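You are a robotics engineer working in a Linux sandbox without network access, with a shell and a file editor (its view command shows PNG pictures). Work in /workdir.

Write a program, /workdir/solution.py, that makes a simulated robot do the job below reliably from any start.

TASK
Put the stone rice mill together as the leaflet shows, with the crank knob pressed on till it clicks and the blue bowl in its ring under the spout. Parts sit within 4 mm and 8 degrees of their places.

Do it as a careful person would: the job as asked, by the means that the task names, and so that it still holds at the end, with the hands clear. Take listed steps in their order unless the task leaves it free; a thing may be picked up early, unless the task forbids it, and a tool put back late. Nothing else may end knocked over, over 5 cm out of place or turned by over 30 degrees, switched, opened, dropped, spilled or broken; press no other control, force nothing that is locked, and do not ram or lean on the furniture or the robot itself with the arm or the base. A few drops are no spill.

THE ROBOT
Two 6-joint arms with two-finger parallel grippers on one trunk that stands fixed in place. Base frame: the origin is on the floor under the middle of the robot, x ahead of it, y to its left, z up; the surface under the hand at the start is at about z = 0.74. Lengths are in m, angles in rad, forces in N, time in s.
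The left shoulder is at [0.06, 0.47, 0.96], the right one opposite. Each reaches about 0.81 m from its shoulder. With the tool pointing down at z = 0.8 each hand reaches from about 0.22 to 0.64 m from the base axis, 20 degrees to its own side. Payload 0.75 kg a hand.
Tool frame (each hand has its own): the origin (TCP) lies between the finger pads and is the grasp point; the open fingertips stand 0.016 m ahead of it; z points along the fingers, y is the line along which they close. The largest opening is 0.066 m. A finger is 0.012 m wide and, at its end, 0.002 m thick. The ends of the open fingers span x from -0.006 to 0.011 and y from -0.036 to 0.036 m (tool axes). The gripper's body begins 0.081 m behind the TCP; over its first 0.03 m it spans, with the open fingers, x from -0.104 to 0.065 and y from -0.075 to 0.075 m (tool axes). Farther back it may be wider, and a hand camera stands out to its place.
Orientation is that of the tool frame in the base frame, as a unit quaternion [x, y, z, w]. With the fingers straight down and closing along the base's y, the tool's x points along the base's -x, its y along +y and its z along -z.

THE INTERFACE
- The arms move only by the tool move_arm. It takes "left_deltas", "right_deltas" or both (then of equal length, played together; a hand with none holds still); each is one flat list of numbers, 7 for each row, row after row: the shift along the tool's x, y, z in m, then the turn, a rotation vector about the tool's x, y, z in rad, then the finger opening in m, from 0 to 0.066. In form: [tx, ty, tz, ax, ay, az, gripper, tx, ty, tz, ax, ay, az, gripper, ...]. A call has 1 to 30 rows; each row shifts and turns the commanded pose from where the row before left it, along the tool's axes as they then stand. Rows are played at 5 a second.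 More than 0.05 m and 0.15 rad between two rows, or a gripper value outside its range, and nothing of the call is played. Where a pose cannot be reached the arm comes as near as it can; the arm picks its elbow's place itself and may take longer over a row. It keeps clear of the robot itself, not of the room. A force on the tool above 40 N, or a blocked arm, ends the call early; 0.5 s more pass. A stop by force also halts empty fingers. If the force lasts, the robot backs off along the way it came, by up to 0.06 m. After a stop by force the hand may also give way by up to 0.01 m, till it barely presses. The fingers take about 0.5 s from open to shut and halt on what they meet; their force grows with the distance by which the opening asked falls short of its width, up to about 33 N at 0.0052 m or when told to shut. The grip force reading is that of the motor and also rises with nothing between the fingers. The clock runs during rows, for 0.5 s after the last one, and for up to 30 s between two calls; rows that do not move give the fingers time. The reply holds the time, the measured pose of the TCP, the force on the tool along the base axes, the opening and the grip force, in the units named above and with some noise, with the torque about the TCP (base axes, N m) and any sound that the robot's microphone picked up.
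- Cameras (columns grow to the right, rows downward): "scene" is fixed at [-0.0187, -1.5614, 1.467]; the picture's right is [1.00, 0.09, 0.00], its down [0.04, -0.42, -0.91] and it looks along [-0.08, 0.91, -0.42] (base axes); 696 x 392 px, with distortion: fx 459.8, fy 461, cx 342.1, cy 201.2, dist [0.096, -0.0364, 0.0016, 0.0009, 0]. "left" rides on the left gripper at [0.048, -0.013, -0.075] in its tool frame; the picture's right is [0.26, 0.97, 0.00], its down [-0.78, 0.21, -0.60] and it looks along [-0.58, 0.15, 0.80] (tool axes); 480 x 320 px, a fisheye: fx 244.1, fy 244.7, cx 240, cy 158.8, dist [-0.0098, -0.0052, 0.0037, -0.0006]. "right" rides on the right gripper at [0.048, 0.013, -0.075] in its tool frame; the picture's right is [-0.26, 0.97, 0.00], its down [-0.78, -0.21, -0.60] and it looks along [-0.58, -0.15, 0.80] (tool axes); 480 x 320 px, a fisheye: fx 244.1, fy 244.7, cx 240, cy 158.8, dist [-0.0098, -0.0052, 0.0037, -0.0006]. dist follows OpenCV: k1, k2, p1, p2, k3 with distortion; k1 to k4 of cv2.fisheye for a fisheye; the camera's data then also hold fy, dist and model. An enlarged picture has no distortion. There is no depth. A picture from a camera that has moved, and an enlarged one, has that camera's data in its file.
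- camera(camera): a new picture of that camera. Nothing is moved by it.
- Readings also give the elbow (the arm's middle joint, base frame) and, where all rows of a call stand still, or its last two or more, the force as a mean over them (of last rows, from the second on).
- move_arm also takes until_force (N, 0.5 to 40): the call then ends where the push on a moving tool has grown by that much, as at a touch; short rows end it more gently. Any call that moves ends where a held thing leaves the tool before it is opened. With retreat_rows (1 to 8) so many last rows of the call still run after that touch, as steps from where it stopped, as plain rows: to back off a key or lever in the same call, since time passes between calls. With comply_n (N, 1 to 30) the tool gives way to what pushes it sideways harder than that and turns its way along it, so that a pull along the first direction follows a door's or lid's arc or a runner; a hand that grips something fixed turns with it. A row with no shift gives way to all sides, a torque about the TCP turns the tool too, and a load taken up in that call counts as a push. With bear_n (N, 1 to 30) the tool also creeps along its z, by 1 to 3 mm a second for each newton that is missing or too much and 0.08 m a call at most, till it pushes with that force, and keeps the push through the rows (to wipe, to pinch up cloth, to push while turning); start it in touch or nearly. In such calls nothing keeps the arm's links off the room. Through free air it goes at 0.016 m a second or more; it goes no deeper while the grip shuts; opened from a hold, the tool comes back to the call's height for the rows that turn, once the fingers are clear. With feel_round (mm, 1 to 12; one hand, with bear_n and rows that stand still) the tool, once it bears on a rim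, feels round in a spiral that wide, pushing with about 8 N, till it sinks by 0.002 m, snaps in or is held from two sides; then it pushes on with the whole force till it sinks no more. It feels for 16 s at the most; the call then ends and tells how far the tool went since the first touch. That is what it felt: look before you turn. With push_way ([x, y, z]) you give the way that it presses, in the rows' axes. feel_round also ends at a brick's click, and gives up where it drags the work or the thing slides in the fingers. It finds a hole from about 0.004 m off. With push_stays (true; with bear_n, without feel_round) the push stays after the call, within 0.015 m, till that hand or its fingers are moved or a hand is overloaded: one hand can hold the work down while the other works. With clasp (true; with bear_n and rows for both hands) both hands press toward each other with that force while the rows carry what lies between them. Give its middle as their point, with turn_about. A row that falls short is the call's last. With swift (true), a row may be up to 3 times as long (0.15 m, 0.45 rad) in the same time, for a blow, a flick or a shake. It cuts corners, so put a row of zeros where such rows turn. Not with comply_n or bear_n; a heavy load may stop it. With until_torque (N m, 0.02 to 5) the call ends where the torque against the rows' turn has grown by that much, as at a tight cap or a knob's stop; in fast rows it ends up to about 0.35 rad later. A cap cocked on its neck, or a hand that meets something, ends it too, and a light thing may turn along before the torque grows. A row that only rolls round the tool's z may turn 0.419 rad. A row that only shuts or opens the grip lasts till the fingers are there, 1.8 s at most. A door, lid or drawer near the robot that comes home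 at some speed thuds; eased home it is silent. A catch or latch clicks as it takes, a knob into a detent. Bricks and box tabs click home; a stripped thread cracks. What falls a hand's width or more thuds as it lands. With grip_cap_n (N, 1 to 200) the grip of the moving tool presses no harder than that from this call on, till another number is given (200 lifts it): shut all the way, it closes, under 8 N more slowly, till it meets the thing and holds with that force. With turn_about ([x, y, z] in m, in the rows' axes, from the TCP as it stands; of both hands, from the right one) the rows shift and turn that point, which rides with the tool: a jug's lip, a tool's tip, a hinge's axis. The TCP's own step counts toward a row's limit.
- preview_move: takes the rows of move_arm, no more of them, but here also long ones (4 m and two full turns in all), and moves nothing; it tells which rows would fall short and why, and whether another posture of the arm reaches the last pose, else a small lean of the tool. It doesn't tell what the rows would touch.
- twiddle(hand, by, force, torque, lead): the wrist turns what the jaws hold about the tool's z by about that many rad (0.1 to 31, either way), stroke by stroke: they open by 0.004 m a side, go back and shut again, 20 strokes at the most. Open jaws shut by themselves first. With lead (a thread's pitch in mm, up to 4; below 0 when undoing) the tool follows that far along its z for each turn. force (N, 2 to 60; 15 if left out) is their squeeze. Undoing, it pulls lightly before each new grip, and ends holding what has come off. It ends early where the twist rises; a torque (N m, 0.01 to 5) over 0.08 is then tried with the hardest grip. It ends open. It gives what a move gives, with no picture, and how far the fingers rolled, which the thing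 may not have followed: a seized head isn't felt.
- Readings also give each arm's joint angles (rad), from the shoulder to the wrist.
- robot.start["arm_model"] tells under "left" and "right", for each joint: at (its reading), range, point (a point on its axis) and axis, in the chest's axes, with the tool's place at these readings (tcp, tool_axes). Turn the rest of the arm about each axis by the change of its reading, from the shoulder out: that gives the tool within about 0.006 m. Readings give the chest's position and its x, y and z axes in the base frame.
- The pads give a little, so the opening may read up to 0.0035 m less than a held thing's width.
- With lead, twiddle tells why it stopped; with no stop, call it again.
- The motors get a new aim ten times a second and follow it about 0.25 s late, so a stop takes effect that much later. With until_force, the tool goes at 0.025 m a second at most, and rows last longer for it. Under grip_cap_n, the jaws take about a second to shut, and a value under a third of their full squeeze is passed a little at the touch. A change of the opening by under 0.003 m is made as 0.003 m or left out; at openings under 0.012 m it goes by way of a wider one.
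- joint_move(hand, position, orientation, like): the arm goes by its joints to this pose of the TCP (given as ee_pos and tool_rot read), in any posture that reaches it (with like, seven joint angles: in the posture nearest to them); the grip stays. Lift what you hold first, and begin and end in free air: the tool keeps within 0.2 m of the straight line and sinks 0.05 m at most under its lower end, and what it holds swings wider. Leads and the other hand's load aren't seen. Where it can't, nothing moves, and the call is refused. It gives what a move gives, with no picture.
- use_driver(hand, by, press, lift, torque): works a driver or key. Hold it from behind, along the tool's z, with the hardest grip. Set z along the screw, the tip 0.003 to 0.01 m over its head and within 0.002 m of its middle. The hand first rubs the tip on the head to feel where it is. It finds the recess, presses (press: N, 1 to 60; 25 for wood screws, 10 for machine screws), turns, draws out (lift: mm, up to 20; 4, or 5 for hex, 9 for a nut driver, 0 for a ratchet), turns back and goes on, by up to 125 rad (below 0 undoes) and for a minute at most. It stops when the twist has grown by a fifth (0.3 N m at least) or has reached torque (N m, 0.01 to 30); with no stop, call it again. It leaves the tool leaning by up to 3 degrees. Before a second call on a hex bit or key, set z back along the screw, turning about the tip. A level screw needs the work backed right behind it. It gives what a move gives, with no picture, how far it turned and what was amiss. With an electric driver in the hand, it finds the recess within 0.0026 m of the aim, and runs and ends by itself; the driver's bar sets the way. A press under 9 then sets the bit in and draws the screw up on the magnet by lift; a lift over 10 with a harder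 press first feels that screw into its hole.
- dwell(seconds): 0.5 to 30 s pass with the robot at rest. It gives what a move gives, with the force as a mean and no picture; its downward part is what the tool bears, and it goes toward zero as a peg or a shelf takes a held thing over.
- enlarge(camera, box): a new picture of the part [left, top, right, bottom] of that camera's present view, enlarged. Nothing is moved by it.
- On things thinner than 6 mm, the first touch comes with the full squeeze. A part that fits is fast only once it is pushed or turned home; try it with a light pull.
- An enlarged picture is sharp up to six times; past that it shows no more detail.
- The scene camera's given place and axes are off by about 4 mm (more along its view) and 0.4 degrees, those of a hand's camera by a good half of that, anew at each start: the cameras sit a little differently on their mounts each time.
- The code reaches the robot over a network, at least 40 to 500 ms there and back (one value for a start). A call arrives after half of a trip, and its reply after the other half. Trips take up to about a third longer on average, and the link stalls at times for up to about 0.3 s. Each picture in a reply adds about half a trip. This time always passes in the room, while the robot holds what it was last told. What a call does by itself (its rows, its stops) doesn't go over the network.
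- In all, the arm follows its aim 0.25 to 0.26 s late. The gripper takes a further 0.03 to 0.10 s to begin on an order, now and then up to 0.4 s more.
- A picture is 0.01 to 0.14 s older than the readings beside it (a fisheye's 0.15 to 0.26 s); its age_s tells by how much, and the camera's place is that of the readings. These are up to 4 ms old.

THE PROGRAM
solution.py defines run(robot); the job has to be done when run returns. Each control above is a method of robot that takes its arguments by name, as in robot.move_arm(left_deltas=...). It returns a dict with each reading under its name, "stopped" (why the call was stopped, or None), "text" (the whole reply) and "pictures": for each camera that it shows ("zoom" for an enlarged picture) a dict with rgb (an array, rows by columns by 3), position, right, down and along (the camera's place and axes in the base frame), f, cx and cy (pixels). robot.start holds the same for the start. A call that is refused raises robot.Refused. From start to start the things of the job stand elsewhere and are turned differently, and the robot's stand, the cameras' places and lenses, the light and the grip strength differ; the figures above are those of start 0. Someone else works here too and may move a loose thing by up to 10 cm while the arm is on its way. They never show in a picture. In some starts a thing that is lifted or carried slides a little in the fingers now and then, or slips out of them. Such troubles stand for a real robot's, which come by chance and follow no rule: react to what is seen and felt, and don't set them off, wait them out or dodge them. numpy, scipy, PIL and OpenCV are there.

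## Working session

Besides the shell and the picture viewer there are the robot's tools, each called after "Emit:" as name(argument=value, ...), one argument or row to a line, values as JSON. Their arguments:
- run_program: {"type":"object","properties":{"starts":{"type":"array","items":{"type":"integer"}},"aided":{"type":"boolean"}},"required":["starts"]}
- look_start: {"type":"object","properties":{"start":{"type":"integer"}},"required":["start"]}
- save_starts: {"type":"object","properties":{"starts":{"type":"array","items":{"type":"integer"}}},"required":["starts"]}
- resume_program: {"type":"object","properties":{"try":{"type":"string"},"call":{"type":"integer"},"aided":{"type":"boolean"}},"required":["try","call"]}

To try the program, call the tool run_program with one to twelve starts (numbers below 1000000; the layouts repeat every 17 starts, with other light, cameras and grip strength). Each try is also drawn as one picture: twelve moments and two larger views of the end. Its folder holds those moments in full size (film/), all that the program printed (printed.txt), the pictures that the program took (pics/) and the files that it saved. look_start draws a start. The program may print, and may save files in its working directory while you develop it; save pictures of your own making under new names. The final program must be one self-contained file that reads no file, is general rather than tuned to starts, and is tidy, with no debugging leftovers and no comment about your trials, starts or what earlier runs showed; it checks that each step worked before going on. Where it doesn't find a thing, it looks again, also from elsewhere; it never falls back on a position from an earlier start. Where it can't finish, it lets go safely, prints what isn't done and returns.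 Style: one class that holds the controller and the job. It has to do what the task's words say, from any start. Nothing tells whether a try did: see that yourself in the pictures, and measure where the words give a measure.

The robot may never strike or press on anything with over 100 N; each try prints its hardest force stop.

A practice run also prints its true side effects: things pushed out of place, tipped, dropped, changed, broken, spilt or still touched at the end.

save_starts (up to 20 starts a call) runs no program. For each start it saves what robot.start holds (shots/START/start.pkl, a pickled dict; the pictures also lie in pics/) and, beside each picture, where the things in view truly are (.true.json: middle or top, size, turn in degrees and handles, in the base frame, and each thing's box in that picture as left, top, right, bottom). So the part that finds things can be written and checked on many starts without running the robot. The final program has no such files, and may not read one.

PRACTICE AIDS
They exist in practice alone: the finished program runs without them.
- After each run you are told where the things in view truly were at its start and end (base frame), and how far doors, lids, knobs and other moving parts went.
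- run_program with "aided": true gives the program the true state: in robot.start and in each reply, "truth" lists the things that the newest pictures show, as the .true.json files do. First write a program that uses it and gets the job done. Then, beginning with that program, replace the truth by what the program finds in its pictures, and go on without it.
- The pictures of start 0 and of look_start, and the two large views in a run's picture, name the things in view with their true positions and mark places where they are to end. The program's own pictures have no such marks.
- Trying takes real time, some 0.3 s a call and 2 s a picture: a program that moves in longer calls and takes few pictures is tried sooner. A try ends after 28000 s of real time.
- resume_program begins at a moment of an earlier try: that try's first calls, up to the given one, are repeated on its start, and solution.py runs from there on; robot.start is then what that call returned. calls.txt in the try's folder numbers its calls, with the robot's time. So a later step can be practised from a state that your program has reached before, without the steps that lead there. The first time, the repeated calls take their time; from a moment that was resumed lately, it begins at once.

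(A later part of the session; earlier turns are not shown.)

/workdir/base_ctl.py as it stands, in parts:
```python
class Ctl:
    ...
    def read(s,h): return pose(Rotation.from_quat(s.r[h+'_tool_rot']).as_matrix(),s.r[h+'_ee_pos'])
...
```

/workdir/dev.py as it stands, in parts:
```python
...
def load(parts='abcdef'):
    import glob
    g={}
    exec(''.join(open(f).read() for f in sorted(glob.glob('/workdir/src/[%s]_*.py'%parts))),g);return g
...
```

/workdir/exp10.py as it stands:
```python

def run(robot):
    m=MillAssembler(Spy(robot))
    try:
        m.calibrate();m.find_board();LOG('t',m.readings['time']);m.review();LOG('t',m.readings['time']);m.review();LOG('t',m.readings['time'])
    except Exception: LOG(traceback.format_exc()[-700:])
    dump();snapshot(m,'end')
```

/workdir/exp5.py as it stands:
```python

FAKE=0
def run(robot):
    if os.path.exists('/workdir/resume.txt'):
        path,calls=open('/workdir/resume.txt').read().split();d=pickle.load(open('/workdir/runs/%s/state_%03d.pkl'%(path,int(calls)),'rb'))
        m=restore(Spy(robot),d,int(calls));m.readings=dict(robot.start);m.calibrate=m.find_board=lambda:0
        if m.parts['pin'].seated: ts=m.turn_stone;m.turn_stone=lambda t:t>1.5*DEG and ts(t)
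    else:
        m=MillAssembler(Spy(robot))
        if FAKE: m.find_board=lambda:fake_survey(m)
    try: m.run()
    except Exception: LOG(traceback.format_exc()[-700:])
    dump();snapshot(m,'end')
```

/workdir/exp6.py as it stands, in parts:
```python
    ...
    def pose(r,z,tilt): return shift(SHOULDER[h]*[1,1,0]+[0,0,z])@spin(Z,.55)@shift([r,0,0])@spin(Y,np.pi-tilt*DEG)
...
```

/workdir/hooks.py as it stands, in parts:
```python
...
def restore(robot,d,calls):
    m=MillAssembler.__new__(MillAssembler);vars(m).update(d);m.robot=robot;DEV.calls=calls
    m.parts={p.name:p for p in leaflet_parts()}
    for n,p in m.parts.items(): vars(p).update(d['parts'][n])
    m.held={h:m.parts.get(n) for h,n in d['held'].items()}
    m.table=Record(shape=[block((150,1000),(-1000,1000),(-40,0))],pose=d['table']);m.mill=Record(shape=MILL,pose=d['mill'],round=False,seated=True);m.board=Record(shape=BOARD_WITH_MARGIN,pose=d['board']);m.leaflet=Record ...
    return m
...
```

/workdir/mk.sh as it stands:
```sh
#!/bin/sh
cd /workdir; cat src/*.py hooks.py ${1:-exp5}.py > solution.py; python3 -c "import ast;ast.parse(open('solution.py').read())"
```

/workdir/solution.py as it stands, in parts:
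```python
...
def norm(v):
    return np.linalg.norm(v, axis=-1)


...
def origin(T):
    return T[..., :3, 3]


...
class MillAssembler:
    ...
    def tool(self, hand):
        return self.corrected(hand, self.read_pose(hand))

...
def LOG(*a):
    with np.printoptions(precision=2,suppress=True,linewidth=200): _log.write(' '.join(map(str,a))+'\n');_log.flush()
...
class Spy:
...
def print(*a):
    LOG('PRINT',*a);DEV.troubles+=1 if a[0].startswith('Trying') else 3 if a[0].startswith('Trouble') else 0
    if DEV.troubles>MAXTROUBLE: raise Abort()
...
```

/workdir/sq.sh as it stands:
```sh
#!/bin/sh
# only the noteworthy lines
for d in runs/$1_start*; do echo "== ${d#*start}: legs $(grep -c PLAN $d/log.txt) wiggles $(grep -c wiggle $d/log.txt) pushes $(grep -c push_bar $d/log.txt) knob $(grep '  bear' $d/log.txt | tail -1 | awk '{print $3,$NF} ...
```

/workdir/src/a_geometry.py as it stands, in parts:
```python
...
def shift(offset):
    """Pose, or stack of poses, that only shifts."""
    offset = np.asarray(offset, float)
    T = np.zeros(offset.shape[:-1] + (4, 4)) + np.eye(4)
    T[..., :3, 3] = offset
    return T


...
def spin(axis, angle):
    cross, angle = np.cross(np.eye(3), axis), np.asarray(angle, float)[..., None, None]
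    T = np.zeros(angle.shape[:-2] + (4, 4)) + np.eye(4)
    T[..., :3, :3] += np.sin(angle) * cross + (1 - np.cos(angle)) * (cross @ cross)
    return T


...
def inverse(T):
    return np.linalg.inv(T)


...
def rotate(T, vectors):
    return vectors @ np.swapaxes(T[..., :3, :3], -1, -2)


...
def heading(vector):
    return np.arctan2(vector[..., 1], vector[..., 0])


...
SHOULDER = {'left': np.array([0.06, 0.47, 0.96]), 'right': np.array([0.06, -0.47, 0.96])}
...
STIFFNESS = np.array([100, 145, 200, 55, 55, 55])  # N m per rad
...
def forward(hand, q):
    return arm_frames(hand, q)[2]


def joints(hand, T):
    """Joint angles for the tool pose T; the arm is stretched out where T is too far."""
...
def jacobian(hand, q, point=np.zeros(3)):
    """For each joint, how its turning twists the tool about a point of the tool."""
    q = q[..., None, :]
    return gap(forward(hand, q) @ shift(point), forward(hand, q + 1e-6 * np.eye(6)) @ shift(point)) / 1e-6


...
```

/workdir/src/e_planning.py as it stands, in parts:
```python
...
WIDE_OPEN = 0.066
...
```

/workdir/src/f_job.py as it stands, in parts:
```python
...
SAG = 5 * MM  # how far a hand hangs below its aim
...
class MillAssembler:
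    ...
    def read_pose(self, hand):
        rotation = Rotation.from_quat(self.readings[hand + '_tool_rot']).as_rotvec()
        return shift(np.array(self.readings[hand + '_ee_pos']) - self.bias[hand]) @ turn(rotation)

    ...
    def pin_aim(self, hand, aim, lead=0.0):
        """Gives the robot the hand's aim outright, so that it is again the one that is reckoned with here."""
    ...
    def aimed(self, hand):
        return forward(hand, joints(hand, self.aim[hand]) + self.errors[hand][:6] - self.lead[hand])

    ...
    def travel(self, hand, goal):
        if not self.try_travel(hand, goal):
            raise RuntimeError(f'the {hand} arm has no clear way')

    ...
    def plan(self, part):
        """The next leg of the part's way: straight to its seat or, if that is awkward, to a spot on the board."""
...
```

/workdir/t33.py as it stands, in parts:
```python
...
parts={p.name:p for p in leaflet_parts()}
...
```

```bash
cd /workdir; cut -c1-200 runs/050_start217/log.txt | tail -n +7
```

```text
the left arm was stopped: stopped in row 10 (left hand): the force on the tool passed its limit at 40 N (the readings are from after the stop); the commanded pose is now the measured one
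after [0.478, 0.805, 0.0, 0.756, -0.449, 1.707, 1.707] [0.5719, 0.3012, 0.9497] 413.0 [-9.4, 5.2, -17.5] .066]
right_elbow: [0.0128, -0.4789, 1.2621]
chest position: [0.0001, 0.0002, 0.9601]
chest axes: [[1.0, 0.0, -0.0002], [0.0, 1.0, -0.0001], [0.0002, 0.0001, 1.0]]
stops so far: 1, the hardest at 40 N
    rose 23 of 8
    rose 14 of 0
 insert 308 25 [-0.64  0.82  0.81 -0.18  1.11  0.45]
  carried c311 [ -6.8  -3.4 -16.6] [-0.64  0.82  0.61 -0.14  1.28  0.41]
  watch 2 0.25
  load#0 c315 stone 0.72 slid [-0.   0.1  0.1] [-0.5  0.   0.4] tilt 2.9 | tgt 0.85/359 [-0.1 -0.1 -0.1] rel [ 8.6  3.6 41.1] cpu 1.1
    s316 err [ -1.8  -2.9 -22.5] [-0.9  1.1  0.1] aim [ -2.3  -1.9 -15.3] F [ 5. -0. -8.]
    s317 err [ -0.5  -1.2 -15.5] [-0.4  0.7 -0.1] aim [ -2.5  -2.2 -16.9] F [ 5.  1. -6.]
    s318 err [ 1.2  1.1 -8.2] [ 0.3  0.3 -0.1] aim [ -1.6  -1.1 -14.8] F [ 6. -1. -7.]
    s319 err [ 0.4  0.9 -8. ] [ 0.4  0.4 -0.1] aim [ -1.6  -0.9 -16.3] F [-3. -1. -9.]
    s320 err [ 0.3 -0.5 -7.5] [-0.   0.5 -0.1] aim [ -1.4  -1.5 -17.2] F [-12.  -1. -11.]
    s321 err [-0.3 -0.7 -7.4] [-0.1  0.5 -0.1] aim [ -1.6  -1.9 -18.6] F [-3.  0. -9.]
    s322 err [-0.5 -0.8 -5. ] [-0.1  0.5 -0.3] aim [ -1.9  -2.4 -17.7] F [ 3. -0. -7.]
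    s323 err [ 0.5 -1.2 -2.5] [-0.1  0.1 -0.3] aim [ -1.6  -3.3 -16.7] F [-21.  -0. -13.]
    s324 err [ 1.3 -1.1  2.1] [-0.2 -0.3 -0.3] aim [ -1.1  -3.9 -13.7] F [-32.  -1. -18.]
  approached c324 [ 0.3 -1.7  2.1]
  load#1 c327 stone 0.72 slid [-0.3  0.6 -0.4] [-0.4 -0.2  0.2] tilt 0.6 | tgt 0.77/285 [-0.1  0.3 -0.1] rel [ 0.3  0.8 12.4] cpu 1.1
    s328 err [ -2.2   1.2 -13. ] [-0.   0.6 -0.1] aim [ -3.1  -2.3 -17.7] F [-3. -1. -8.]
    s329 err [-0.9  0.8 -8.7] [-0.2  0.3 -0. ] aim [ -3.4  -1.7 -17.4] F [ 2. -0. -7.]
    s330 err [ 0.9  2.1 -4.1] [ 0.1 -0.2 -0.1] aim [ -2.7  -0.1 -14.6] F [-15.  -1. -13.]
    s331 err [ 0.2  1.1 -2.7] [ 0.  0. -0.] aim [ -2.8   0.3 -14.7] F [ 6. -0. -7.]
    s332 err [ 1.6 -0.6  1.2] [-0.  -0.2 -0. ] aim [ -1.6  -0.5 -12.4] F [10.  0. -7.]
  approached c332 [ 0.9 -1.5  1.2]
    press
    s333 err [  0.7  -0.5 -15.3] [-0.1  0.  -0.2] aim [ -2.2  -0.4 -14. ] F [ 9. -0. -7.]
    s334 err [  0.3  -0.6 -15.2] [ 0.1  0.  -0.1] aim [ -2.7  -0.6 -16.5] F [-2. -0. -7.]
  pressed c334 to 15.2
  wiggle 2.0
    press
    s336 err [  0.1  -2.3 -12.4] [-0.1  0.1 -0.2] aim [ -2.9  -2.2 -15.9] F [ 5.  1. -7.]
    s337 err [ 0.4 -2.1 -9.4] [ 0.   0.  -0.2] aim [ -2.7  -2.1 -15. ] F [ 6.  1. -7.]
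    s338 err [ 1.3 -2.3 -5.6] [-0.1  0.  -0.2] aim [ -1.9  -2.2 -13.1] F [ 9.  1. -7.]
    s339 err [ 1.2 -2.4 -4.7] [-0.1  0.  -0.2] aim [ -2.1  -2.3 -14.2] F [ 7. -0. -7.]
    s340 err [ 1.2 -2.3 -2.1] [-0.1  0.  -0.3] aim [ -2.1  -2.2 -13.6] F [ 7.  1. -7.]
    s341 err [ 1.3 -2.2 -1.8] [-0.1  0.  -0.3] aim [ -2.1  -2.1 -15.3] F [ -5.  -0. -10.]
    s342 err [ 0.3 -2.5 -1. ] [-0.1  0.1 -0.3] aim [ -3.   -2.3 -16.6] F [ 5. -0. -7.]
  pressed c342 to 1.0
  load#2 c345 stone 0.78 slid [-0.2 -0.4  0.1] [ 0.1  0.1 -0. ] tilt 0.2 | tgt 0.69/381 [-0.2  0.3  0.3] rel [  0.8   1.3 -17.4] cpu 0.5
  fingers 347 50.0 -> 49.5  0N
    rose 31 of 31
  confirm#3 stone 0.81/281 0.82 [0.5 1.6 0.3] True
```

```bash
cd /workdir; export OMP_NUM_THREADS=1
python3 - <<'EOF'
s=open('exp5.py').read()
inj='''
INJ=Record(travel=0,steer=0,n=0,mode=None)
_ga=Spy.__getattr__
def ga(s,n):
    f=_ga(s,n)
    def call(**k):
        if n=='move_arm' and INJ.mode:
            out=f(**k,until_force=1.0)
            if out['stopped']: setattr(INJ,INJ.mode,1);LOG('INJECTED',INJ.mode)
            return out
        return f(**k)
    return call
Spy.__getattr__=ga
def wrapinj(name,mode,skip):
    f=getattr(MillAssembler,name)
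    def g(m,h,*a,**k):
        p=m.held[h];near=p and p.weight and norm((origin(m.tool(h))-origin(m.mill.pose))[:2])<0.09 and m.load[h]>0
        if near and not getattr(INJ,mode):
            INJ.n+=1
            if INJ.n>skip: INJ.mode=mode
        try: return f(m,h,*a,**k)
        finally: INJ.mode=None
    setattr(MillAssembler,name,g)
wrapinj('steer','steer',2+int(os.getcwd().split('start')[-1].split('/')[0])%4*4)
MAXTROUBLE=12
'''
open('exp10.py','w').write(inj+s)
EOF
./mk.sh exp10; ls resume.txt; python3 -c "
import ast;ast.parse(open('solution.py').read())"; python3 -c "
for s in range(221,240): print(s,s%17,s%4,end=' | ')"
```

```text
221 0 1 | 222 1 2 | 223 2 3 | 224 3 0 | 225 4 1 | 226 5 2 | 227 6 3 | 228 7 0 | 229 8 1 | 230 9 2 | 231 10 3 | 232 11 0 | 233 12 1 | 234 13 2 | 235 14 3 | 236 15 0 | 237 16 1 | 238 0 2 | 239 1 3 | ls: cannot access 'resume.txt': No such file or directory
```

Emit:
run_program(
  starts=[221,223,224,225,227,228,230,231,232,234,235,237],
)

```text
start 221: the program ran to its end; ended at 883 s after 666 calls; force stops 0; side effects: none; picture: runs/051_start221/film.png
truly, at the start (base frame, m): mill base middle [0.482, -0.097, 0.808], turned -89.0 degrees; pivot peg middle [0.476, -0.524, 0.748], turned -7.0 degrees; bronze bush middle [0.401, -0.327, 0.761], turned -45.0 degrees; top stone middle [0.43, 0.174, 0.782], turned 87.0 degrees; crank pin middle [0.274, -0.318, 0.797], turned 160.0 degrees; crank grip middle [0.323, 0.091, 0.779], turned -126.0 degrees; rice hopper middle [0.516, -0.376, 0.785], turned 50.0 degrees; small blue bowl middle [0.304, -0.102, 0.773], turned -178.0 degrees; crank knob middle [0.311, 0.319, 0.762], turned 133.0 degrees; mill board middle [0.441, -0.071, 0.753], turned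 -89.0 degrees
truly, at the end (base frame, m): mill base middle [0.482, -0.097, 0.808], turned -89.0 degrees; pivot peg middle [0.482, -0.04, 0.863], turned 13.0 degrees; bronze bush middle [0.482, -0.04, 0.873], turned -104.0 degrees; top stone middle [0.483, -0.023, 0.894], turned 91.0 degrees; crank pin middle [0.482, 0.043, 0.949], turned -104.0 degrees; crank grip middle [0.482, 0.044, 0.956], turned 115.0 degrees; rice hopper middle [0.445, -0.04, 0.921], turned 80.0 degrees; small blue bowl middle [0.485, -0.209, 0.785], turned 174.0 degrees; crank knob middle [0.482, 0.043, 0.996], turned 15.0 degrees

start 223: the program ran to its end; ended at 1340 s after 877 calls; force stops 0; side effects: none; picture: runs/051_start223/film.png
truly, at the start (base frame, m): mill base middle [0.525, 0.074, 0.808], turned -164.0 degrees; pivot peg middle [0.561, -0.366, 0.748], turned 178.0 degrees; bronze bush middle [0.478, -0.249, 0.761], turned -91.0 degrees; top stone middle [0.657, 0.38, 0.782], turned 62.0 degrees; crank pin middle [0.363, -0.3, 0.785], turned -140.0 degrees; crank grip middle [0.497, 0.267, 0.779], turned -14.0 degrees; rice hopper middle [0.698, -0.18, 0.785], turned -126.0 degrees; small blue bowl middle [0.396, -0.168, 0.774], turned -104.0 degrees; crank knob middle [0.49, 0.457, 0.762], turned -13.0 degrees; mill board middle [0.551, 0.078, 0.753], turned -90.0 degrees
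truly, at the end (base frame, m): mill base middle [0.525, 0.073, 0.808], turned -164.0 degrees; bronze bush middle [0.581, 0.09, 0.873], turned -66.0 degrees; top stone middle [0.598, 0.095, 0.894], turned 16.0 degrees; crank pin middle [0.662, 0.113, 0.949], turned -113.0 degrees; crank grip middle [0.662, 0.112, 0.956], turned 61.0 degrees; rice hopper middle [0.571, 0.127, 0.921], turned -168.0 degrees; small blue bowl middle [0.417, 0.042, 0.785], turned -102.0 degrees; crank knob middle [0.662, 0.113, 0.996], turned 63.0 degrees

start 224: the program ran to its end; ended at 1092 s after 852 calls; force stops 0; side effects: none; picture: runs/051_start224/film.png
truly, at the start (base frame, m): mill base middle [0.534, -0.09, 0.808], turned -92.0 degrees; pivot peg middle [0.491, -0.275, 0.775], turned -26.0 degrees; bronze bush middle [0.401, -0.402, 0.761], turned -110.0 degrees; top stone middle [0.499, 0.164, 0.782], turned -11.0 degrees; crank pin middle [0.429, -0.295, 0.797], turned -77.0 degrees; crank grip middle [0.351, 0.154, 0.779], turned 26.0 degrees; rice hopper middle [0.578, -0.344, 0.785], turned -124.0 degrees; small blue bowl middle [0.342, -0.172, 0.773], turned -121.0 degrees; crank knob middle [0.332, 0.227, 0.762], turned -29.0 degrees; mill board middle [0.495, -0.061, 0.753], turned -92.0 degrees
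truly, at the end (base frame, m): mill base middle [0.534, -0.089, 0.808], turned -92.0 degrees; pivot peg middle [0.537, -0.032, 0.864], turned 76.0 degrees; bronze bush middle [0.538, -0.032, 0.873], turned 54.0 degrees; top stone middle [0.539, -0.015, 0.894], turned 88.0 degrees; crank pin middle [0.542, 0.05, 0.949], turned -34.0 degrees; crank grip middle [0.542, 0.051, 0.956], turned -99.0 degrees; rice hopper middle [0.5, -0.03, 0.921], turned -97.0 degrees; small blue bowl middle [0.53, -0.201, 0.785], turned -122.0 degrees; crank knob middle [0.542, 0.05, 0.996], turned -153.0 degrees

start 225: the program ran to its end; ended at 1242 s after 921 calls; force stops 0; side effects: none; picture: runs/051_start225/film.png
truly, at the start (base frame, m): mill base middle [0.492, 0.074, 0.808], turned -91.0 degrees; pivot peg middle [0.366, -0.223, 0.775], turned 30.0 degrees; bronze bush middle [0.299, -0.254, 0.761], turned 115.0 degrees; top stone middle [0.546, 0.342, 0.782], turned -83.0 degrees; crank pin middle [0.376, -0.279, 0.797], turned 21.0 degrees; crank grip middle [0.322, 0.176, 0.779], turned 125.0 degrees; rice hopper middle [0.659, -0.24, 0.761], turned 86.0 degrees; small blue bowl middle [0.323, -0.001, 0.773], turned 96.0 degrees; crank knob middle [0.303, 0.113, 0.762], turned -76.0 degrees; mill board middle [0.452, 0.103, 0.753], turned -91.0 degrees
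truly, at the end (base frame, m): mill base middle [0.492, 0.074, 0.808], turned -91.0 degrees; pivot peg middle [0.493, 0.132, 0.863], turned 49.0 degrees; bronze bush middle [0.492, 0.132, 0.873], turned 157.0 degrees; top stone middle [0.493, 0.15, 0.894], turned 89.0 degrees; crank pin middle [0.494, 0.215, 0.949], turned 82.0 degrees; crank grip middle [0.493, 0.214, 0.956], turned 139.0 degrees; rice hopper middle [0.454, 0.133, 0.921], turned 156.0 degrees; small blue bowl middle [0.491, -0.039, 0.785], turned 88.0 degrees; crank knob middle [0.494, 0.215, 0.996], turned -43.0 degrees; purple puto pack middle [0.446, -0.585, 0.762], turned 3.0 degrees

start 227: the program ran to its end; ended at 1082 s after 872 calls; force stops 0; side effects: none; picture: runs/051_start227/film.png
truly, at the start (base frame, m): mill base middle [0.533, 0.054, 0.808], turned -89.0 degrees; pivot peg middle [0.349, 0.104, 0.775], turned 2.0 degrees; bronze bush middle [0.543, -0.186, 0.761], turned 163.0 degrees; top stone middle [0.562, 0.378, 0.782], turned -98.0 degrees; crank pin middle [0.417, -0.325, 0.797], turned -3.0 degrees; crank grip middle [0.423, 0.376, 0.779], turned 95.0 degrees; rice hopper middle [0.692, -0.184, 0.773], turned 109.0 degrees; small blue bowl middle [0.337, 0.005, 0.773], turned -2.0 degrees; crank knob middle [0.429, 0.435, 0.762], turned -15.0 degrees; mill board middle [0.492, 0.08, 0.753], turned -89.0 degrees
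truly, at the end (base frame, m): mill base middle [0.533, 0.053, 0.808], turned -89.0 degrees; pivot peg middle [0.532, 0.111, 0.863], turned 5.0 degrees; top stone middle [0.533, 0.128, 0.894], turned 91.0 degrees; crank pin middle [0.533, 0.193, 0.949], turned 51.0 degrees; crank grip middle [0.533, 0.193, 0.956], turned 36.0 degrees; rice hopper middle [0.495, 0.11, 0.921], turned 156.0 degrees; small blue bowl middle [0.536, -0.059, 0.785], turned -43.0 degrees; crank knob middle [0.533, 0.193, 0.996], turned -87.0 degrees; purple puto pack middle [0.496, -0.635, 0.762], turned 3.0 degrees

start 228: the program ran to its end; ended at 1428 s after 845 calls; force stops 0; side effects: none; picture: runs/051_start228/film.png
truly, at the start (base frame, m): mill base middle [0.586, 0.006, 0.808], turned -93.0 degrees; pivot peg middle [0.389, -0.24, 0.775], turned -138.0 degrees; bronze bush middle [0.588, -0.386, 0.761], turned -54.0 degrees; top stone middle [0.638, 0.265, 0.782], turned 167.0 degrees; crank pin middle [0.422, -0.387, 0.785], turned 12.0 degrees; crank grip middle [0.46, 0.185, 0.779], turned 20.0 degrees; rice hopper middle [0.663, -0.26, 0.785], turned -167.0 degrees; small blue bowl middle [0.393, -0.101, 0.773], turned 146.0 degrees; crank knob middle [0.472, 0.358, 0.762], turned -93.0 degrees; mill board middle [0.548, 0.036, 0.753], turned -93.0 degrees
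truly, at the end (base frame, m): mill base middle [0.587, 0.006, 0.808], turned -93.0 degrees; pivot peg middle [0.591, 0.063, 0.863], turned -82.0 degrees; top stone middle [0.593, 0.08, 0.894], turned 86.0 degrees; crank pin middle [0.597, 0.145, 0.949], turned 95.0 degrees; crank grip middle [0.597, 0.145, 0.956], turned 107.0 degrees; rice hopper middle [0.553, 0.064, 0.921], turned -123.0 degrees; small blue bowl middle [0.581, -0.105, 0.785], turned 99.0 degrees; crank knob middle [0.597, 0.145, 0.996], turned 8.0 degrees

start 230: the program ran to its end; ended at 1361 s after 907 calls; force stops 0; side effects: none; picture: runs/051_start230/film.png
truly, at the start (base frame, m): mill base middle [0.559, 0.139, 0.808], turned -3.0 degrees; pivot peg middle [0.39, -0.274, 0.748], turned -1.0 degrees; bronze bush middle [0.399, -0.123, 0.761], turned 27.0 degrees; top stone middle [0.543, 0.427, 0.782], turned 165.0 degrees; crank pin middle [0.586, -0.233, 0.797], turned -7.0 degrees; crank grip middle [0.398, 0.361, 0.779], turned 179.0 degrees; rice hopper middle [0.633, -0.141, 0.785], turned -35.0 degrees; small blue bowl middle [0.315, -0.118, 0.773], turned 2.0 degrees; crank knob middle [0.316, 0.256, 0.762], turned -169.0 degrees; mill board middle [0.484, 0.181, 0.753], turned -89.0 degrees
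truly, at the end (base frame, m): mill base middle [0.56, 0.138, 0.808], turned -3.0 degrees; pivot peg middle [0.502, 0.142, 0.863], turned -171.0 degrees; bronze bush middle [0.502, 0.142, 0.873], turned 143.0 degrees; top stone middle [0.485, 0.143, 0.894], turned 178.0 degrees; crank grip middle [0.419, 0.144, 0.956], turned 146.0 degrees; rice hopper middle [0.501, 0.104, 0.921], turned 3.0 degrees; small blue bowl middle [0.672, 0.134, 0.785], turned 42.0 degrees; crank knob middle [0.419, 0.145, 0.996], turned 165.0 degrees; purple puto pack middle [0.496, -0.535, 0.762], turned 3.0 degrees; mill board middle [0.484, 0.181, 0.753], turned -89.0 degrees

start 231: the program ran to its end; ended at 961 s after 708 calls; force stops 0; side effects: none; picture: runs/051_start231/film.png
truly, at the start (base frame, m): mill base middle [0.491, -0.099, 0.808], turned -90.0 degrees; pivot peg middle [0.492, -0.459, 0.775], turned -36.0 degrees; bronze bush middle [0.402, -0.388, 0.761], turned 126.0 degrees; top stone middle [0.497, 0.211, 0.782], turned 45.0 degrees; crank pin middle [0.453, -0.391, 0.797], turned -86.0 degrees; crank grip middle [0.295, 0.057, 0.779], turned 0.0 degrees; rice hopper middle [0.663, -0.427, 0.761], turned -92.0 degrees; small blue bowl middle [0.309, -0.217, 0.773], turned -177.0 degrees; crank knob middle [0.284, 0.227, 0.762], turned -82.0 degrees; mill board middle [0.451, -0.072, 0.753], turned -90.0 degrees
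truly, at the end (base frame, m): mill base middle [0.491, -0.1, 0.808], turned -90.0 degrees; pivot peg middle [0.492, -0.042, 0.863], turned 12.0 degrees; bronze bush middle [0.493, -0.043, 0.873], turned -168.0 degrees; top stone middle [0.494, -0.025, 0.894], turned 90.0 degrees; crank pin middle [0.494, 0.04, 0.949], turned -175.0 degrees; crank grip middle [0.495, 0.039, 0.956], turned -105.0 degrees; rice hopper middle [0.455, -0.043, 0.921], turned -141.0 degrees; small blue bowl middle [0.493, -0.211, 0.785], turned -179.0 degrees; crank knob middle [0.494, 0.04, 0.996], turned 38.0 degrees

start 232: the program ran to its end; ended at 956 s after 778 calls; force stops 0; side effects: none; picture: runs/051_start232/film.png
truly, at the start (base frame, m): mill base middle [0.492, -0.187, 0.808], turned -88.0 degrees; pivot peg middle [0.244, -0.352, 0.748], turned -76.0 degrees; bronze bush middle [0.493, -0.471, 0.761], turned 15.0 degrees; top stone middle [0.483, 0.109, 0.782], turned -70.0 degrees; crank pin middle [0.395, -0.49, 0.797], turned -46.0 degrees; crank grip middle [0.318, 0.107, 0.779], turned 85.0 degrees; rice hopper middle [0.658, -0.275, 0.773], turned -97.0 degrees; small blue bowl middle [0.475, -0.569, 0.773], turned -4.0 degrees; crank knob middle [0.286, 0.24, 0.762], turned 22.0 degrees; mill board middle [0.452, -0.16, 0.753], turned -88.0 degrees
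truly, at the end (base frame, m): mill base middle [0.493, -0.187, 0.808], turned -88.0 degrees; pivot peg middle [0.492, -0.129, 0.863], turned 103.0 degrees; bronze bush middle [0.492, -0.128, 0.873], turned 38.0 degrees; top stone middle [0.492, -0.111, 0.894], turned 92.0 degrees; crank pin middle [0.489, -0.046, 0.949], turned 54.0 degrees; crank grip middle [0.49, -0.046, 0.956], turned 75.0 degrees; rice hopper middle [0.454, -0.129, 0.921], turned -67.0 degrees; small blue bowl middle [0.497, -0.3, 0.785], turned 50.0 degrees; crank knob middle [0.489, -0.046, 0.996], turned 110.0 degrees; mill board middle [0.452, -0.16, 0.753], turned -88.0 degrees

start 234: the program ran to its end; ended at 1035 s after 868 calls; force stops 1, the hardest at 40 N; side effects: none; picture: runs/051_start234/film.png
truly, at the start (base frame, m): mill base middle [0.541, 0.001, 0.808], turned -90.0 degrees; pivot peg middle [0.377, -0.421, 0.748], turned -175.0 degrees; bronze bush middle [0.46, -0.361, 0.761], turned 29.0 degrees; top stone middle [0.507, 0.321, 0.782], turned -76.0 degrees; crank pin middle [0.469, -0.293, 0.797], turned 65.0 degrees; crank grip middle [0.406, 0.192, 0.779], turned -109.0 degrees; rice hopper middle [0.701, -0.304, 0.773], turned -114.0 degrees; small blue bowl middle [0.324, 0.05, 0.773], turned -146.0 degrees; crank knob middle [0.328, 0.38, 0.762], turned -33.0 degrees; mill board middle [0.501, 0.028, 0.753], turned -90.0 degrees
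truly, at the end (base frame, m): mill base middle [0.541, 0.001, 0.808], turned -90.0 degrees; pivot peg middle [0.542, 0.058, 0.863], turned -101.0 degrees; bronze bush middle [0.542, 0.058, 0.873], turned 48.0 degrees; top stone middle [0.543, 0.076, 0.894], turned 90.0 degrees; crank pin middle [0.543, 0.141, 0.949], turned 113.0 degrees; crank grip middle [0.543, 0.14, 0.956], turned -137.0 degrees; rice hopper middle [0.504, 0.059, 0.921], turned -99.0 degrees; small blue bowl middle [0.543, -0.11, 0.785], turned -176.0 degrees; crank knob middle [0.543, 0.141, 0.996], turned 74.0 degrees

start 235: the program ran to its end; ended at 979 s after 848 calls; force stops 0; side effects: none; picture: runs/051_start235/film.png
truly, at the start (base frame, m): mill base middle [0.591, 0.001, 0.808], turned -90.0 degrees; pivot peg middle [0.395, -0.364, 0.775], turned -23.0 degrees; bronze bush middle [0.391, -0.126, 0.761], turned 107.0 degrees; top stone middle [0.612, 0.316, 0.782], turned -75.0 degrees; crank pin middle [0.568, -0.23, 0.797], turned 180.0 degrees; crank grip middle [0.488, 0.213, 0.779], turned 42.0 degrees; rice hopper middle [0.729, -0.29, 0.785], turned -84.0 degrees; small blue bowl middle [0.393, -0.022, 0.773], turned 131.0 degrees; crank knob middle [0.46, 0.341, 0.762], turned 100.0 degrees; mill board middle [0.551, 0.028, 0.753], turned -90.0 degrees
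truly, at the end (base frame, m): mill base middle [0.591, 0.0, 0.808], turned -90.0 degrees; pivot peg middle [0.592, 0.058, 0.864], turned 57.0 degrees; bronze bush middle [0.593, 0.057, 0.873], turned 112.0 degrees; top stone middle [0.593, 0.074, 0.894], turned 90.0 degrees; crank grip middle [0.594, 0.139, 0.956], turned 131.0 degrees; rice hopper middle [0.555, 0.057, 0.921], turned -69.0 degrees; small blue bowl middle [0.59, -0.11, 0.785], turned 90.0 degrees; crank knob middle [0.594, 0.139, 0.996], turned -34.0 degrees

start 237: the program ran to its end; ended at 1011 s after 797 calls; force stops 0; side effects: none; picture: runs/051_start237/film.png
truly, at the start (base frame, m): mill base middle [0.546, -0.073, 0.808], turned -89.0 degrees; pivot peg middle [0.538, -0.348, 0.775], turned 172.0 degrees; bronze bush middle [0.492, -0.304, 0.761], turned -12.0 degrees; top stone middle [0.566, 0.244, 0.782], turned -28.0 degrees; crank pin middle [0.366, -0.412, 0.797], turned -8.0 degrees; crank grip middle [0.417, 0.216, 0.779], turned 101.0 degrees; rice hopper middle [0.715, -0.294, 0.773], turned 26.0 degrees; small blue bowl middle [0.371, -0.274, 0.773], turned 16.0 degrees; crank knob middle [0.403, 0.332, 0.762], turned 54.0 degrees; mill board middle [0.506, -0.047, 0.753], turned -89.0 degrees
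truly, at the end (base frame, m): mill base middle [0.547, -0.073, 0.808], turned -89.0 degrees; top stone middle [0.547, 0.001, 0.894], turned 92.0 degrees; crank pin middle [0.545, 0.066, 0.949], turned 38.0 degrees; crank grip middle [0.545, 0.065, 0.956], turned -137.0 degrees; rice hopper middle [0.509, -0.017, 0.921], turned 58.0 degrees; small blue bowl middle [0.548, -0.185, 0.785], turned 32.0 degrees; crank knob middle [0.545, 0.066, 0.996], turned 136.0 degrees
```

```bash
cd /workdir; export OMP_NUM_THREADS=1; ./sq.sh 051 | cut -c1-200; grep -c INJECTED runs/051_*/log.txt; python3 - <<'EOF'
import re,glob
for d in sorted(glob.glob('runs/051_start*')):
    L=open(d+'/log.txt').read().split('\n')
    i=[k for k,l in enumerate(L) if 'INJECTED' in l]
    if not i: continue
    out=[]
    for l in L[i[0]:i[0]+70]:
        m=re.match(r'\s+s\d+ err \[(.*?)\] \[(.*?)\] aim \[(.*?)\] F \[(.*?)\]',l)
        if m: out.append('%d/%d'%(float(m[3].split()[2]),float(m[4].split()[0])))
        if 'confirm' in l: out.append(l.strip());break
    print(d[5:],' '.join(out)[:260])
EOF
```

```text
== 221: legs 8 wiggles 3 pushes 1 knob -9 True pokes 0 bowl [ 0.1  0.9 -0.1] True
  STOP stopped in row 1 (left hand): the force on the tool changed by as much as was asked
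PRINT Trying again: the left arm was stopped: stopped in row 1 (left hand): the force on the tool changed by as much as was asked
== 223: legs 13 wiggles 11 pushes 0 knob -10 True pokes 0 bowl [ 0.6  0.5 -0.6] True
  STOP stopped in row 1 (left hand): the force on the tool changed by as much as was asked
PRINT Trying again: the left arm was stopped: stopped in row 1 (left hand): the force on the tool changed by as much as was asked
PRINT Trying again: the stone did not go in.
== 224: legs 10 wiggles 3 pushes 3 knob -9 True pokes 0 bowl [ 0.6  0.4 -0.3] True
  STOP stopped in row 1 (right hand): the force on the tool changed by as much as was asked
PRINT Trying again: the right arm was stopped: stopped in row 1 (right hand): the force on the tool changed by as much as was asked
== 225: legs 12 wiggles 2 pushes 0 knob -10 True pokes 1 bowl [ 1.4 -0.5 -0.6] True
  STOP stopped in row 1 (left hand): the force on the tool changed by as much as was asked
PRINT Trying again: the left arm was stopped: stopped in row 1 (left hand): the force on the tool changed by as much as was asked
== 227: legs 11 wiggles 2 pushes 0 knob -7 True pokes 1 bowl [ 0.2  0.7 -0.3] True
  STOP stopped in row 1 (left hand): the force on the tool changed by as much as was asked
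PRINT Trying again: the left arm was stopped: stopped in row 1 (left hand): the force on the tool changed by as much as was asked
== 228: legs 13 wiggles 4 pushes 1 knob -8 True pokes 1 bowl [ 0.5  1.7 -0.3] True
  STOP stopped in row 1 (left hand): the force on the tool changed by as much as was asked
PRINT Trying again: the left arm was stopped: stopped in row 1 (left hand): the force on the tool changed by as much as was asked
== 230: legs 13 wiggles 2 pushes 0 knob -10 True pokes 1 bowl [-0.2  1.1 -0.2] True
  STOP stopped in row 1 (left hand): the force on the tool changed by as much as was asked
PRINT Trying again: the left arm was stopped: stopped in row 1 (left hand): the force on the tool changed by as much as was asked
  SEEK hopper [0.35 0.14 0.79]
== 231: legs 9 wiggles 3 pushes 1 knob -9 True pokes 0 bowl [ 1.3  0.9 -0.1] True
  STOP stopped in row 1 (left hand): the force on the tool changed by as much as was asked
PRINT Trying again: the left arm was stopped: stopped in row 1 (left hand): the force on the tool changed by as much as was asked
== 232: legs 11 wiggles 5 pushes 0 knob -8 True pokes 0 bowl [ 1.3 -1.3 -0.1] True
  SEEK bush [ 0.5  -0.47  0.76]
  STOP stopped in row 1 (right hand): the force on the tool changed by as much as was asked
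PRINT Trying again: the right arm was stopped: stopped in row 1 (right hand): the force on the tool changed by as much as was asked
== 234: legs 12 wiggles 2 pushes 2 knob -9 True pokes 0 bowl [ 1.   1.9 -0.1] True
  STOP stopped in row 12 (left hand): the force on the tool passed its limit at 40 N 
PRINT Trying again: the left arm was stopped: stopped in row 12 (left hand): the force on the tool passed its limit at 40 N 
  STOP stopped in row 1 (left hand): the force on the tool changed by as much as was asked
PRINT Trying again: the left arm was stopped: stopped in row 1 (left hand): the force on the tool changed by as much as was asked
== 235: legs 11 wiggles 5 pushes 1 knob -9 True pokes 0 bowl [-1.6  1.5 -0.1] True
  STOP stopped in row 1 (left hand): the force on the tool changed by as much as was asked
PRINT Trying again: the left arm was stopped: stopped in row 1 (left hand): the force on the tool changed by as much as was asked
== 237: legs 10 wiggles 10 pushes 1 knob -9 True pokes 1 bowl [-1.2 -0.8 -0.4] True
  STOP stopped in row 1 (left hand): the force on the tool changed by as much as was asked
PRINT Trying again: the left arm was stopped: stopped in row 1 (left hand): the force on the tool changed by as much as was asked
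runs/051_start221/log.txt:1
runs/051_start223/log.txt:1
runs/051_start224/log.txt:1
runs/051_start225/log.txt:1
runs/051_start227/log.txt:1
runs/051_start228/log.txt:1
runs/051_start230/log.txt:1
runs/051_start231/log.txt:1
runs/051_start232/log.txt:1
runs/051_start234/log.txt:1
runs/051_start235/log.txt:1
runs/051_start237/log.txt:1
051_start221 -10/12 -9/14 -6/6 -8/-5 -9/4 -11/-8 -12/8 -9/11 -11/10 -10/12 -8/-6 -9/-14 -11/0 -13/2 -10/12 -8/15 -10/6 -11/10 -10/8 -11/10 -12/10 -13/9 -12/-5 -14/4 -14/8 -16/14 confirm#41 stone 0.79/277 0.80 [ 1.4 -0.2  0.2] True
051_start223 2/26 -1/19 0/17 7/31 5/23 2/26 -3/16 -4/4 -5/-1 -1/21 -2/6 -2/4 -3/16 1/24 -3/-2 -6/4 -8/12 -2/19 -2/14 -3/19 -3/16 -3/17 -5/7 -5/13 -5/14 -5/15 -7/0 -9/4 -10/-5 -12/2 -14/4
051_start224 0/7 -3/20 -3/21 -2/20 -1/21 -2/5 -4/0 -6/8 -8/12 -7/15 -7/14 -8/13 -11/-14 -14/1 -15/5 -14/7 -15/-18 -17/1 -16/-8 -17/-6 -17/3 -16/2 -18/1 -18/0 -17/1 -18/-4 -19/0 -19/-2 -20/-1 -18/2 -19/8 -21/8 -23/-5 confirm#45 stone 0.83/293 0.80 [-0.4  0.5  0.2] True
051_start225 -4/16 -5/13 -5/15 -5/5 -6/12 -7/6 -8/-15 -10/-7 -11/6 -11/7 -12/-16 -12/3 -10/8 -11/6 -11/5 -9/8 -9/8 -9/7 -7/12 -7/10 -5/13 -5/13 -7/11 -7/10 -8/1 -7/10 -8/23 -10/24 -12/18 confirm#101 stone 0.82/328 0.82 [-0.3  0.1  0.3] True
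051_start227 -11/10 -12/6 -6/15 -7/13 -8/7 -10/10 -11/7 -7/13 -7/13 -8/5 -5/15 -6/5 -7/14 -9/9 -8/-17 -11/9 -13/6 -8/-8 -8/12 -9/11 -9/11 -10/11 -10/0 -11/15 -12/24 -14/24 confirm#85 stone 0.82/308 0.83 [ 1.4 -1.2  0.1] True
051_start228 -14/6 -8/16 -8/-9 -10/4 -10/6 -5/20 -5/20 -7/-7 -8/14 -9/16 -6/20 -6/-20 -9/12 -5/19 -6/18 -4/20 -4/17 -6/16 -5/14 -6/18 -7/16 -8/15 -9/15 confirm#54 stone 0.81/315 0.81 [ 1.4 -1.1  0.1] True
051_start230 -7/11 -5/13 -7/-8 -9/8 -6/10 -7/9 -8/-5 -8/9 -9/8 -6/13 -7/6 -3/14 -5/13 -6/5 -5/12 -7/9 -5/13 -7/9 -6/10 -6/11 -8/9 -7/9 -5/15 -7/13 -9/11 -10/13 confirm#59 stone 0.84/298 0.83 [ 0.2  1.2 -0. ] True
051_start231 -2/-16 -6/19 -8/9 -10/-21 -12/-2 -12/10 -10/13 -10/-2 -11/-2 -12/12 -10/-12 -9/15 -5/17 -7/1 -8/-1 -10/-11 -8/15 -10/6 -9/14 -9/1 -11/2 -11/13 -6/25 -7/26 -9/28 -11/10 confirm#37 stone 0.84/304 0.81 [-0.8 -1.3  0.3] True
051_start232 -4/15 -2/21 -1/19 0/21 0/-5 -1/-8 -3/8 -4/16 -1/-3 -4/15 -3/18 -2/17 -1/19 -1/18 -2/17 0/21 -1/19 -1/15 -1/17 -3/17 -2/16 -1/17 -1/29 -3/3 -5/8 confirm#72 stone 0.83/358 0.82 [0.8 1.2 0.3] True
051_start234 4/25 2/-12 -2/-17 -4/21 0/29 -1/25 -2/-1 -4/10 -5/8 -7/19 -4/21 -6/20 -7/18 -9/17 -6/19 -7/5 -9/-11 -10/16 -10/2 -11/13 -12/11 -13/4 -10/11 -12/11 -10/12 -11/12 -9/14 -11/9 -11/11 -11/20 -13/21 -15/22 confirm#65 stone 0.82/288 0.83 [0.7 0.3 0.1] True
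051_start235 -1/-12 -4/-17 -5/-13 -7/-11 -8/-17 -14/-28 -17/4 -16/1 -15/-31 -17/-20 -19/-10 -19/-19 -20/-1 -19/3 -19/2 -19/2 -20/-11 -19/-15 -20/-12 -21/-3 -19/0 -20/-15 -22/-1 -21/1 -21/0 -20/-12 -21/2 -19/3 -20/-4 -21/-6 -22/2 -24/0 confirm#48 stone 0.83/294 0.82 [ 0.9 -
051_start237 0/25 -2/22 -1/20 0/27 0/23 0/5 -2/2 -3/6 -5/20 -3/22 -3/21 -3/18 -2/22 -4/16 0/19 -3/20 -6/17 -5/18 -6/17 -9/13 -7/2 -10/8 -11/11 -12/10 -9/-7 -12/0 -14/8 -12/-5 -15/0 -17/5 confirm#47 stone 0.81/298 0.80 [-0.7 -1.1  0.2] True
```

```bash
cd /workdir; export OMP_NUM_THREADS=1; cat > exp9.py <<'EOF'

def run(robot):
    d=pickle.load(open('/workdir/runs/047_start217/state_279.pkl','rb'));e=pickle.load(open('/workdir/runs/047_start217/state_341.pkl','rb'))
    D=pickle.load(open('/workdir/runs/047_start217/data.pkl','rb'));S=[s for s in D['steps'] if s['call']==301][0]
    m=restore(Spy(robot),d,303);h='left';st=m.parts['stone'];leg=m.plan(st);m.readings=dict(robot.start)
    m.opening={'left':0.0,'right':WIDE_OPEN};st.in_hand=e['parts']['stone']['in_hand'];m.held[h]=st;m.load[h]=st.weight
    lead=st.weight*jacobian(h,joints(h,m.read_pose(h)))[...,5]/STIFFNESS
    LOG('start',m.readings['left_joint angles'],m.readings['left_ft_force'])
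    m.pin_aim(h,forward(h,joints(h,m.read_pose(h))+lead),lead)
    play=m.play
    def slow(hand,poses,boost=0):
        for i in range(0,len(poses),4):
            play(hand,poses[i:i+4]);R=spin(Z,-heading(origin(m.tool(h))-SHOULDER[h]))
            LOG(i+4,joints(h,m.tool(h)),((joints(h,m.aimed(h))-joints(h,m.tool(h)))*1e3).round(),rotate(R,np.array(m.readings['left_ft_force'])).round(),np.array(m.readings['left_moment']))
    m.play=slow
    above=shift(leg.place.lift*Z)@leg.leave.pose@inverse(st.in_hand)
    try: m.travel(h,shift(SAG*Z)@above)
    except Exception: LOG(traceback.format_exc()[-300:])
EOF
./mk.sh exp9
```

```text
(no output)
```

Emit:
resume_program(
  try="047_start217",
  call=303,
)

```text
start 217: the program ran to its end; ended at 445 s after 29 calls; force stops 0; side effects: mill runner is still touched; mill runner does not stay where it was left; picture: runs/052_start217/film.png
truly, at the start (base frame, m): mill base middle [0.541, 0.001, 0.808], turned -90.0 degrees; pivot peg middle [0.377, -0.421, 0.748], turned -175.0 degrees; bronze bush middle [0.46, -0.361, 0.761], turned 28.0 degrees; top stone middle [0.507, 0.321, 0.782], turned -76.0 degrees; crank pin middle [0.469, -0.293, 0.797], turned 65.0 degrees; crank grip middle [0.406, 0.192, 0.779], turned -109.0 degrees; rice hopper middle [0.701, -0.304, 0.773], turned -114.0 degrees; small blue bowl middle [0.324, 0.05, 0.773], turned -146.0 degrees; crank knob middle [0.328, 0.38, 0.762], turned -33.0 degrees; mill board middle [0.501, 0.028, 0.753], turned -90.0 degrees
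truly, at the end (base frame, m): mill base middle [0.541, 0.001, 0.808], turned -90.0 degrees; pivot peg middle [0.541, 0.058, 0.863], turned -101.0 degrees; bronze bush middle [0.541, 0.057, 0.873], turned 72.0 degrees; top stone middle [0.535, 0.073, 0.955], turned 121.0 degrees; crank pin middle [0.469, -0.293, 0.797], turned 65.0 degrees; crank grip middle [0.406, 0.192, 0.779], turned -109.0 degrees; rice hopper middle [0.701, -0.304, 0.773], turned -114.0 degrees; small blue bowl middle [0.324, 0.05, 0.773], turned -146.0 degrees; crank knob middle [0.328, 0.38, 0.762], turned -33.0 degrees; mill board middle [0.501, 0.028, 0.753], turned -90.0 degrees; mill leaflet middle [0.862, 0.296, 0.873], turned -91.0 degrees
```

```bash
cd /workdir; cut -c1-200 runs/052_start217/log.txt
```

```text
PLAN stone left cost 3.4 25 seat t=364 cpu 5.5
start [0.443, 0.784, 0.0, 1.227, -0.375, 1.459, 2.389] [-4.4, 3.1, -17.2]
4 [-0.43  0.78  1.16  0.35  1.5  -2.33] [-1. -9. -7. -5. -7. -3.] [ -3.   1. -17.] [-0.11 -0.27 -0.09]
8 [-0.42  0.79  1.05  0.35  1.59 -2.29] [ -3. -11.  -5.  -4.  -3.  -1.] [ -4.   0. -18.] [-0.01 -0.3  -0.11]
12 [-0.42  0.79  0.94  0.35  1.7  -2.25] [ -3. -15.  -6.  -3.  -3.  -4.] [ -1.  -0. -20.] [-0.12 -0.23 -0.09]
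16 [-0.42  0.8   0.83  0.35  1.8  -2.22] [ -2. -17.  -4.   1.  -5.  -4.] [ -1.   1. -19.] [-0.2  -0.19 -0.07]
20 [-0.42  0.81  0.71  0.37  1.9  -2.17] [ -3. -21.  15.  -2. -13.  -1.] [ -6.   1. -19.] [-0.21 -0.2  -0.08]
24 [-0.43  0.81  0.71  0.39  1.85 -2.06] [ -7. -21.  10.   2.  -8.   0.] [ 20.  -4. -13.] [-0.19 -0.08  0.  ]
28 [-0.44  0.8   0.71  0.41  1.81 -1.95] [ -6. -20.  13.  -2. -16.  -2.] [ -4.   1. -17.] [0.03 0.28 0.14]
32 [-0.45  0.8   0.73  0.42  1.75 -1.84] [ -8. -16.  -7.   3.   5.   5.] [34. -5. -9.] [0.05 0.23 0.16]
36 [-0.46  0.8   0.72  0.43  1.7  -1.73] [ -6. -15.  -5.   4.  -2.  -0.] [  3.  -1. -17.] [0.01 0.32 0.17]
40 [-0.47  0.8   0.71  0.43  1.66 -1.62] [ -7. -15.   6.   4.  -7.  -2.] [ 12.  -3. -14.] [-0.05  0.33  0.19]
44 [-0.48  0.8   0.71  0.43  1.61 -1.51] [ -7. -16.  12.   3.  -4.  -4.] [ 11.  -3. -13.] [0.13 0.22 0.15]
48 [-0.49  0.8   0.71  0.43  1.56 -1.41] [ -5. -16.  10.  -1.  -2.   4.] [30. -5. -8.] [0.26 0.17 0.16]
52 [-0.5   0.8   0.69  0.42  1.52 -1.29] [ -1. -15.  23.  -4. -15.  -6.] [-10.   2. -19.] [ 0.09 -0.1   0.03]
56 [-0.51  0.8   0.69  0.4   1.47 -1.18] [ -7. -15.  25.   1. -12.  -4.] [ 11.  -2. -12.] [0.29 0.11 0.19]
60 [-0.52  0.8   0.71  0.38  1.42 -1.07] [ -4. -14.  10.  -2.  -0.  -2.] [30. -5. -9.] [0.29 0.12 0.16]
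64 [-0.53  0.8   0.71  0.35  1.37 -0.96] [ -4. -13.   5.  -3.   5.  -1.] [ -3.   1. -18.] [ 0.03 -0.27 -0.05]
68 [-0.54  0.8   0.69  0.32  1.35 -0.85] [ -4. -14.  23.  -5. -11.  -3.] [  6.  -0. -12.] [0.29 0.17 0.19]
72 [-0.55  0.8   0.7   0.28  1.3  -0.73] [ -5. -11.  18.  -1.   2.  -0.] [26. -3. -9.] [0.28 0.24 0.11]
76 [-0.56  0.79  0.71  0.24  1.27 -0.62] [-4. -8.  9. -3.  1.  3.] [ 17.  -2. -10.] [0.26 0.19 0.11]
80 [-0.57  0.8   0.7   0.19  1.24 -0.49] [ -2. -10.  12.  -3.   7.   3.] [  8.  -1. -13.] [-0.09 -0.16 -0.02]
84 [-0.58  0.79  0.71  0.14  1.22 -0.37] [-4. -9. 10. -2.  3.  2.] [  9.  -1. -12.] [0.29 0.2  0.11]
88 [-0.58  0.79  0.7   0.09  1.21 -0.24] [-5. -5.  5. -2.  5.  0.] [  1.  -1. -14.] [0.15 0.03 0.06]
92 [-0.59  0.8   0.69  0.03  1.22 -0.12] [-8.  1.  3.  5.  3. -2.] [-13.   1. -16.] [0.21 0.14 0.07]
96 [-0.6   0.79  0.68 -0.02  1.21  0.01] [-5. 10. -7.  2. 11. -1.] [-21.  -0. -18.] [ 0.01 -0.19  0.04]
100 [-0.62  0.8   0.66 -0.07  1.24  0.13] [-1. 12.  5. -4.  0.  5.] [-25.  -1. -18.] [-0.03 -0.25  0.04]
104 [-0.63  0.81  0.63 -0.12  1.26  0.25] [-5. 14. 14. -2. -4.  5.] [-34.  -1. -19.] [ 0.01 -0.23  0.08]
108 [-0.63  0.82  0.61 -0.17  1.28  0.37] [-7. 11. 20.  0. -1. -0.] [-21.  -1. -15.] [ 0.03 -0.23  0.09]
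112 [-0.64  0.82  0.61 -0.18  1.29  0.4 ] [-7. 12. 18. -5. -1.  9.] [-28.  -0. -18.] [-0.04 -0.2   0.06]
  carried c332 [ -3.4  -0.9 -18.8] [-0.64  0.82  0.61 -0.18  1.29  0.4 ]
```

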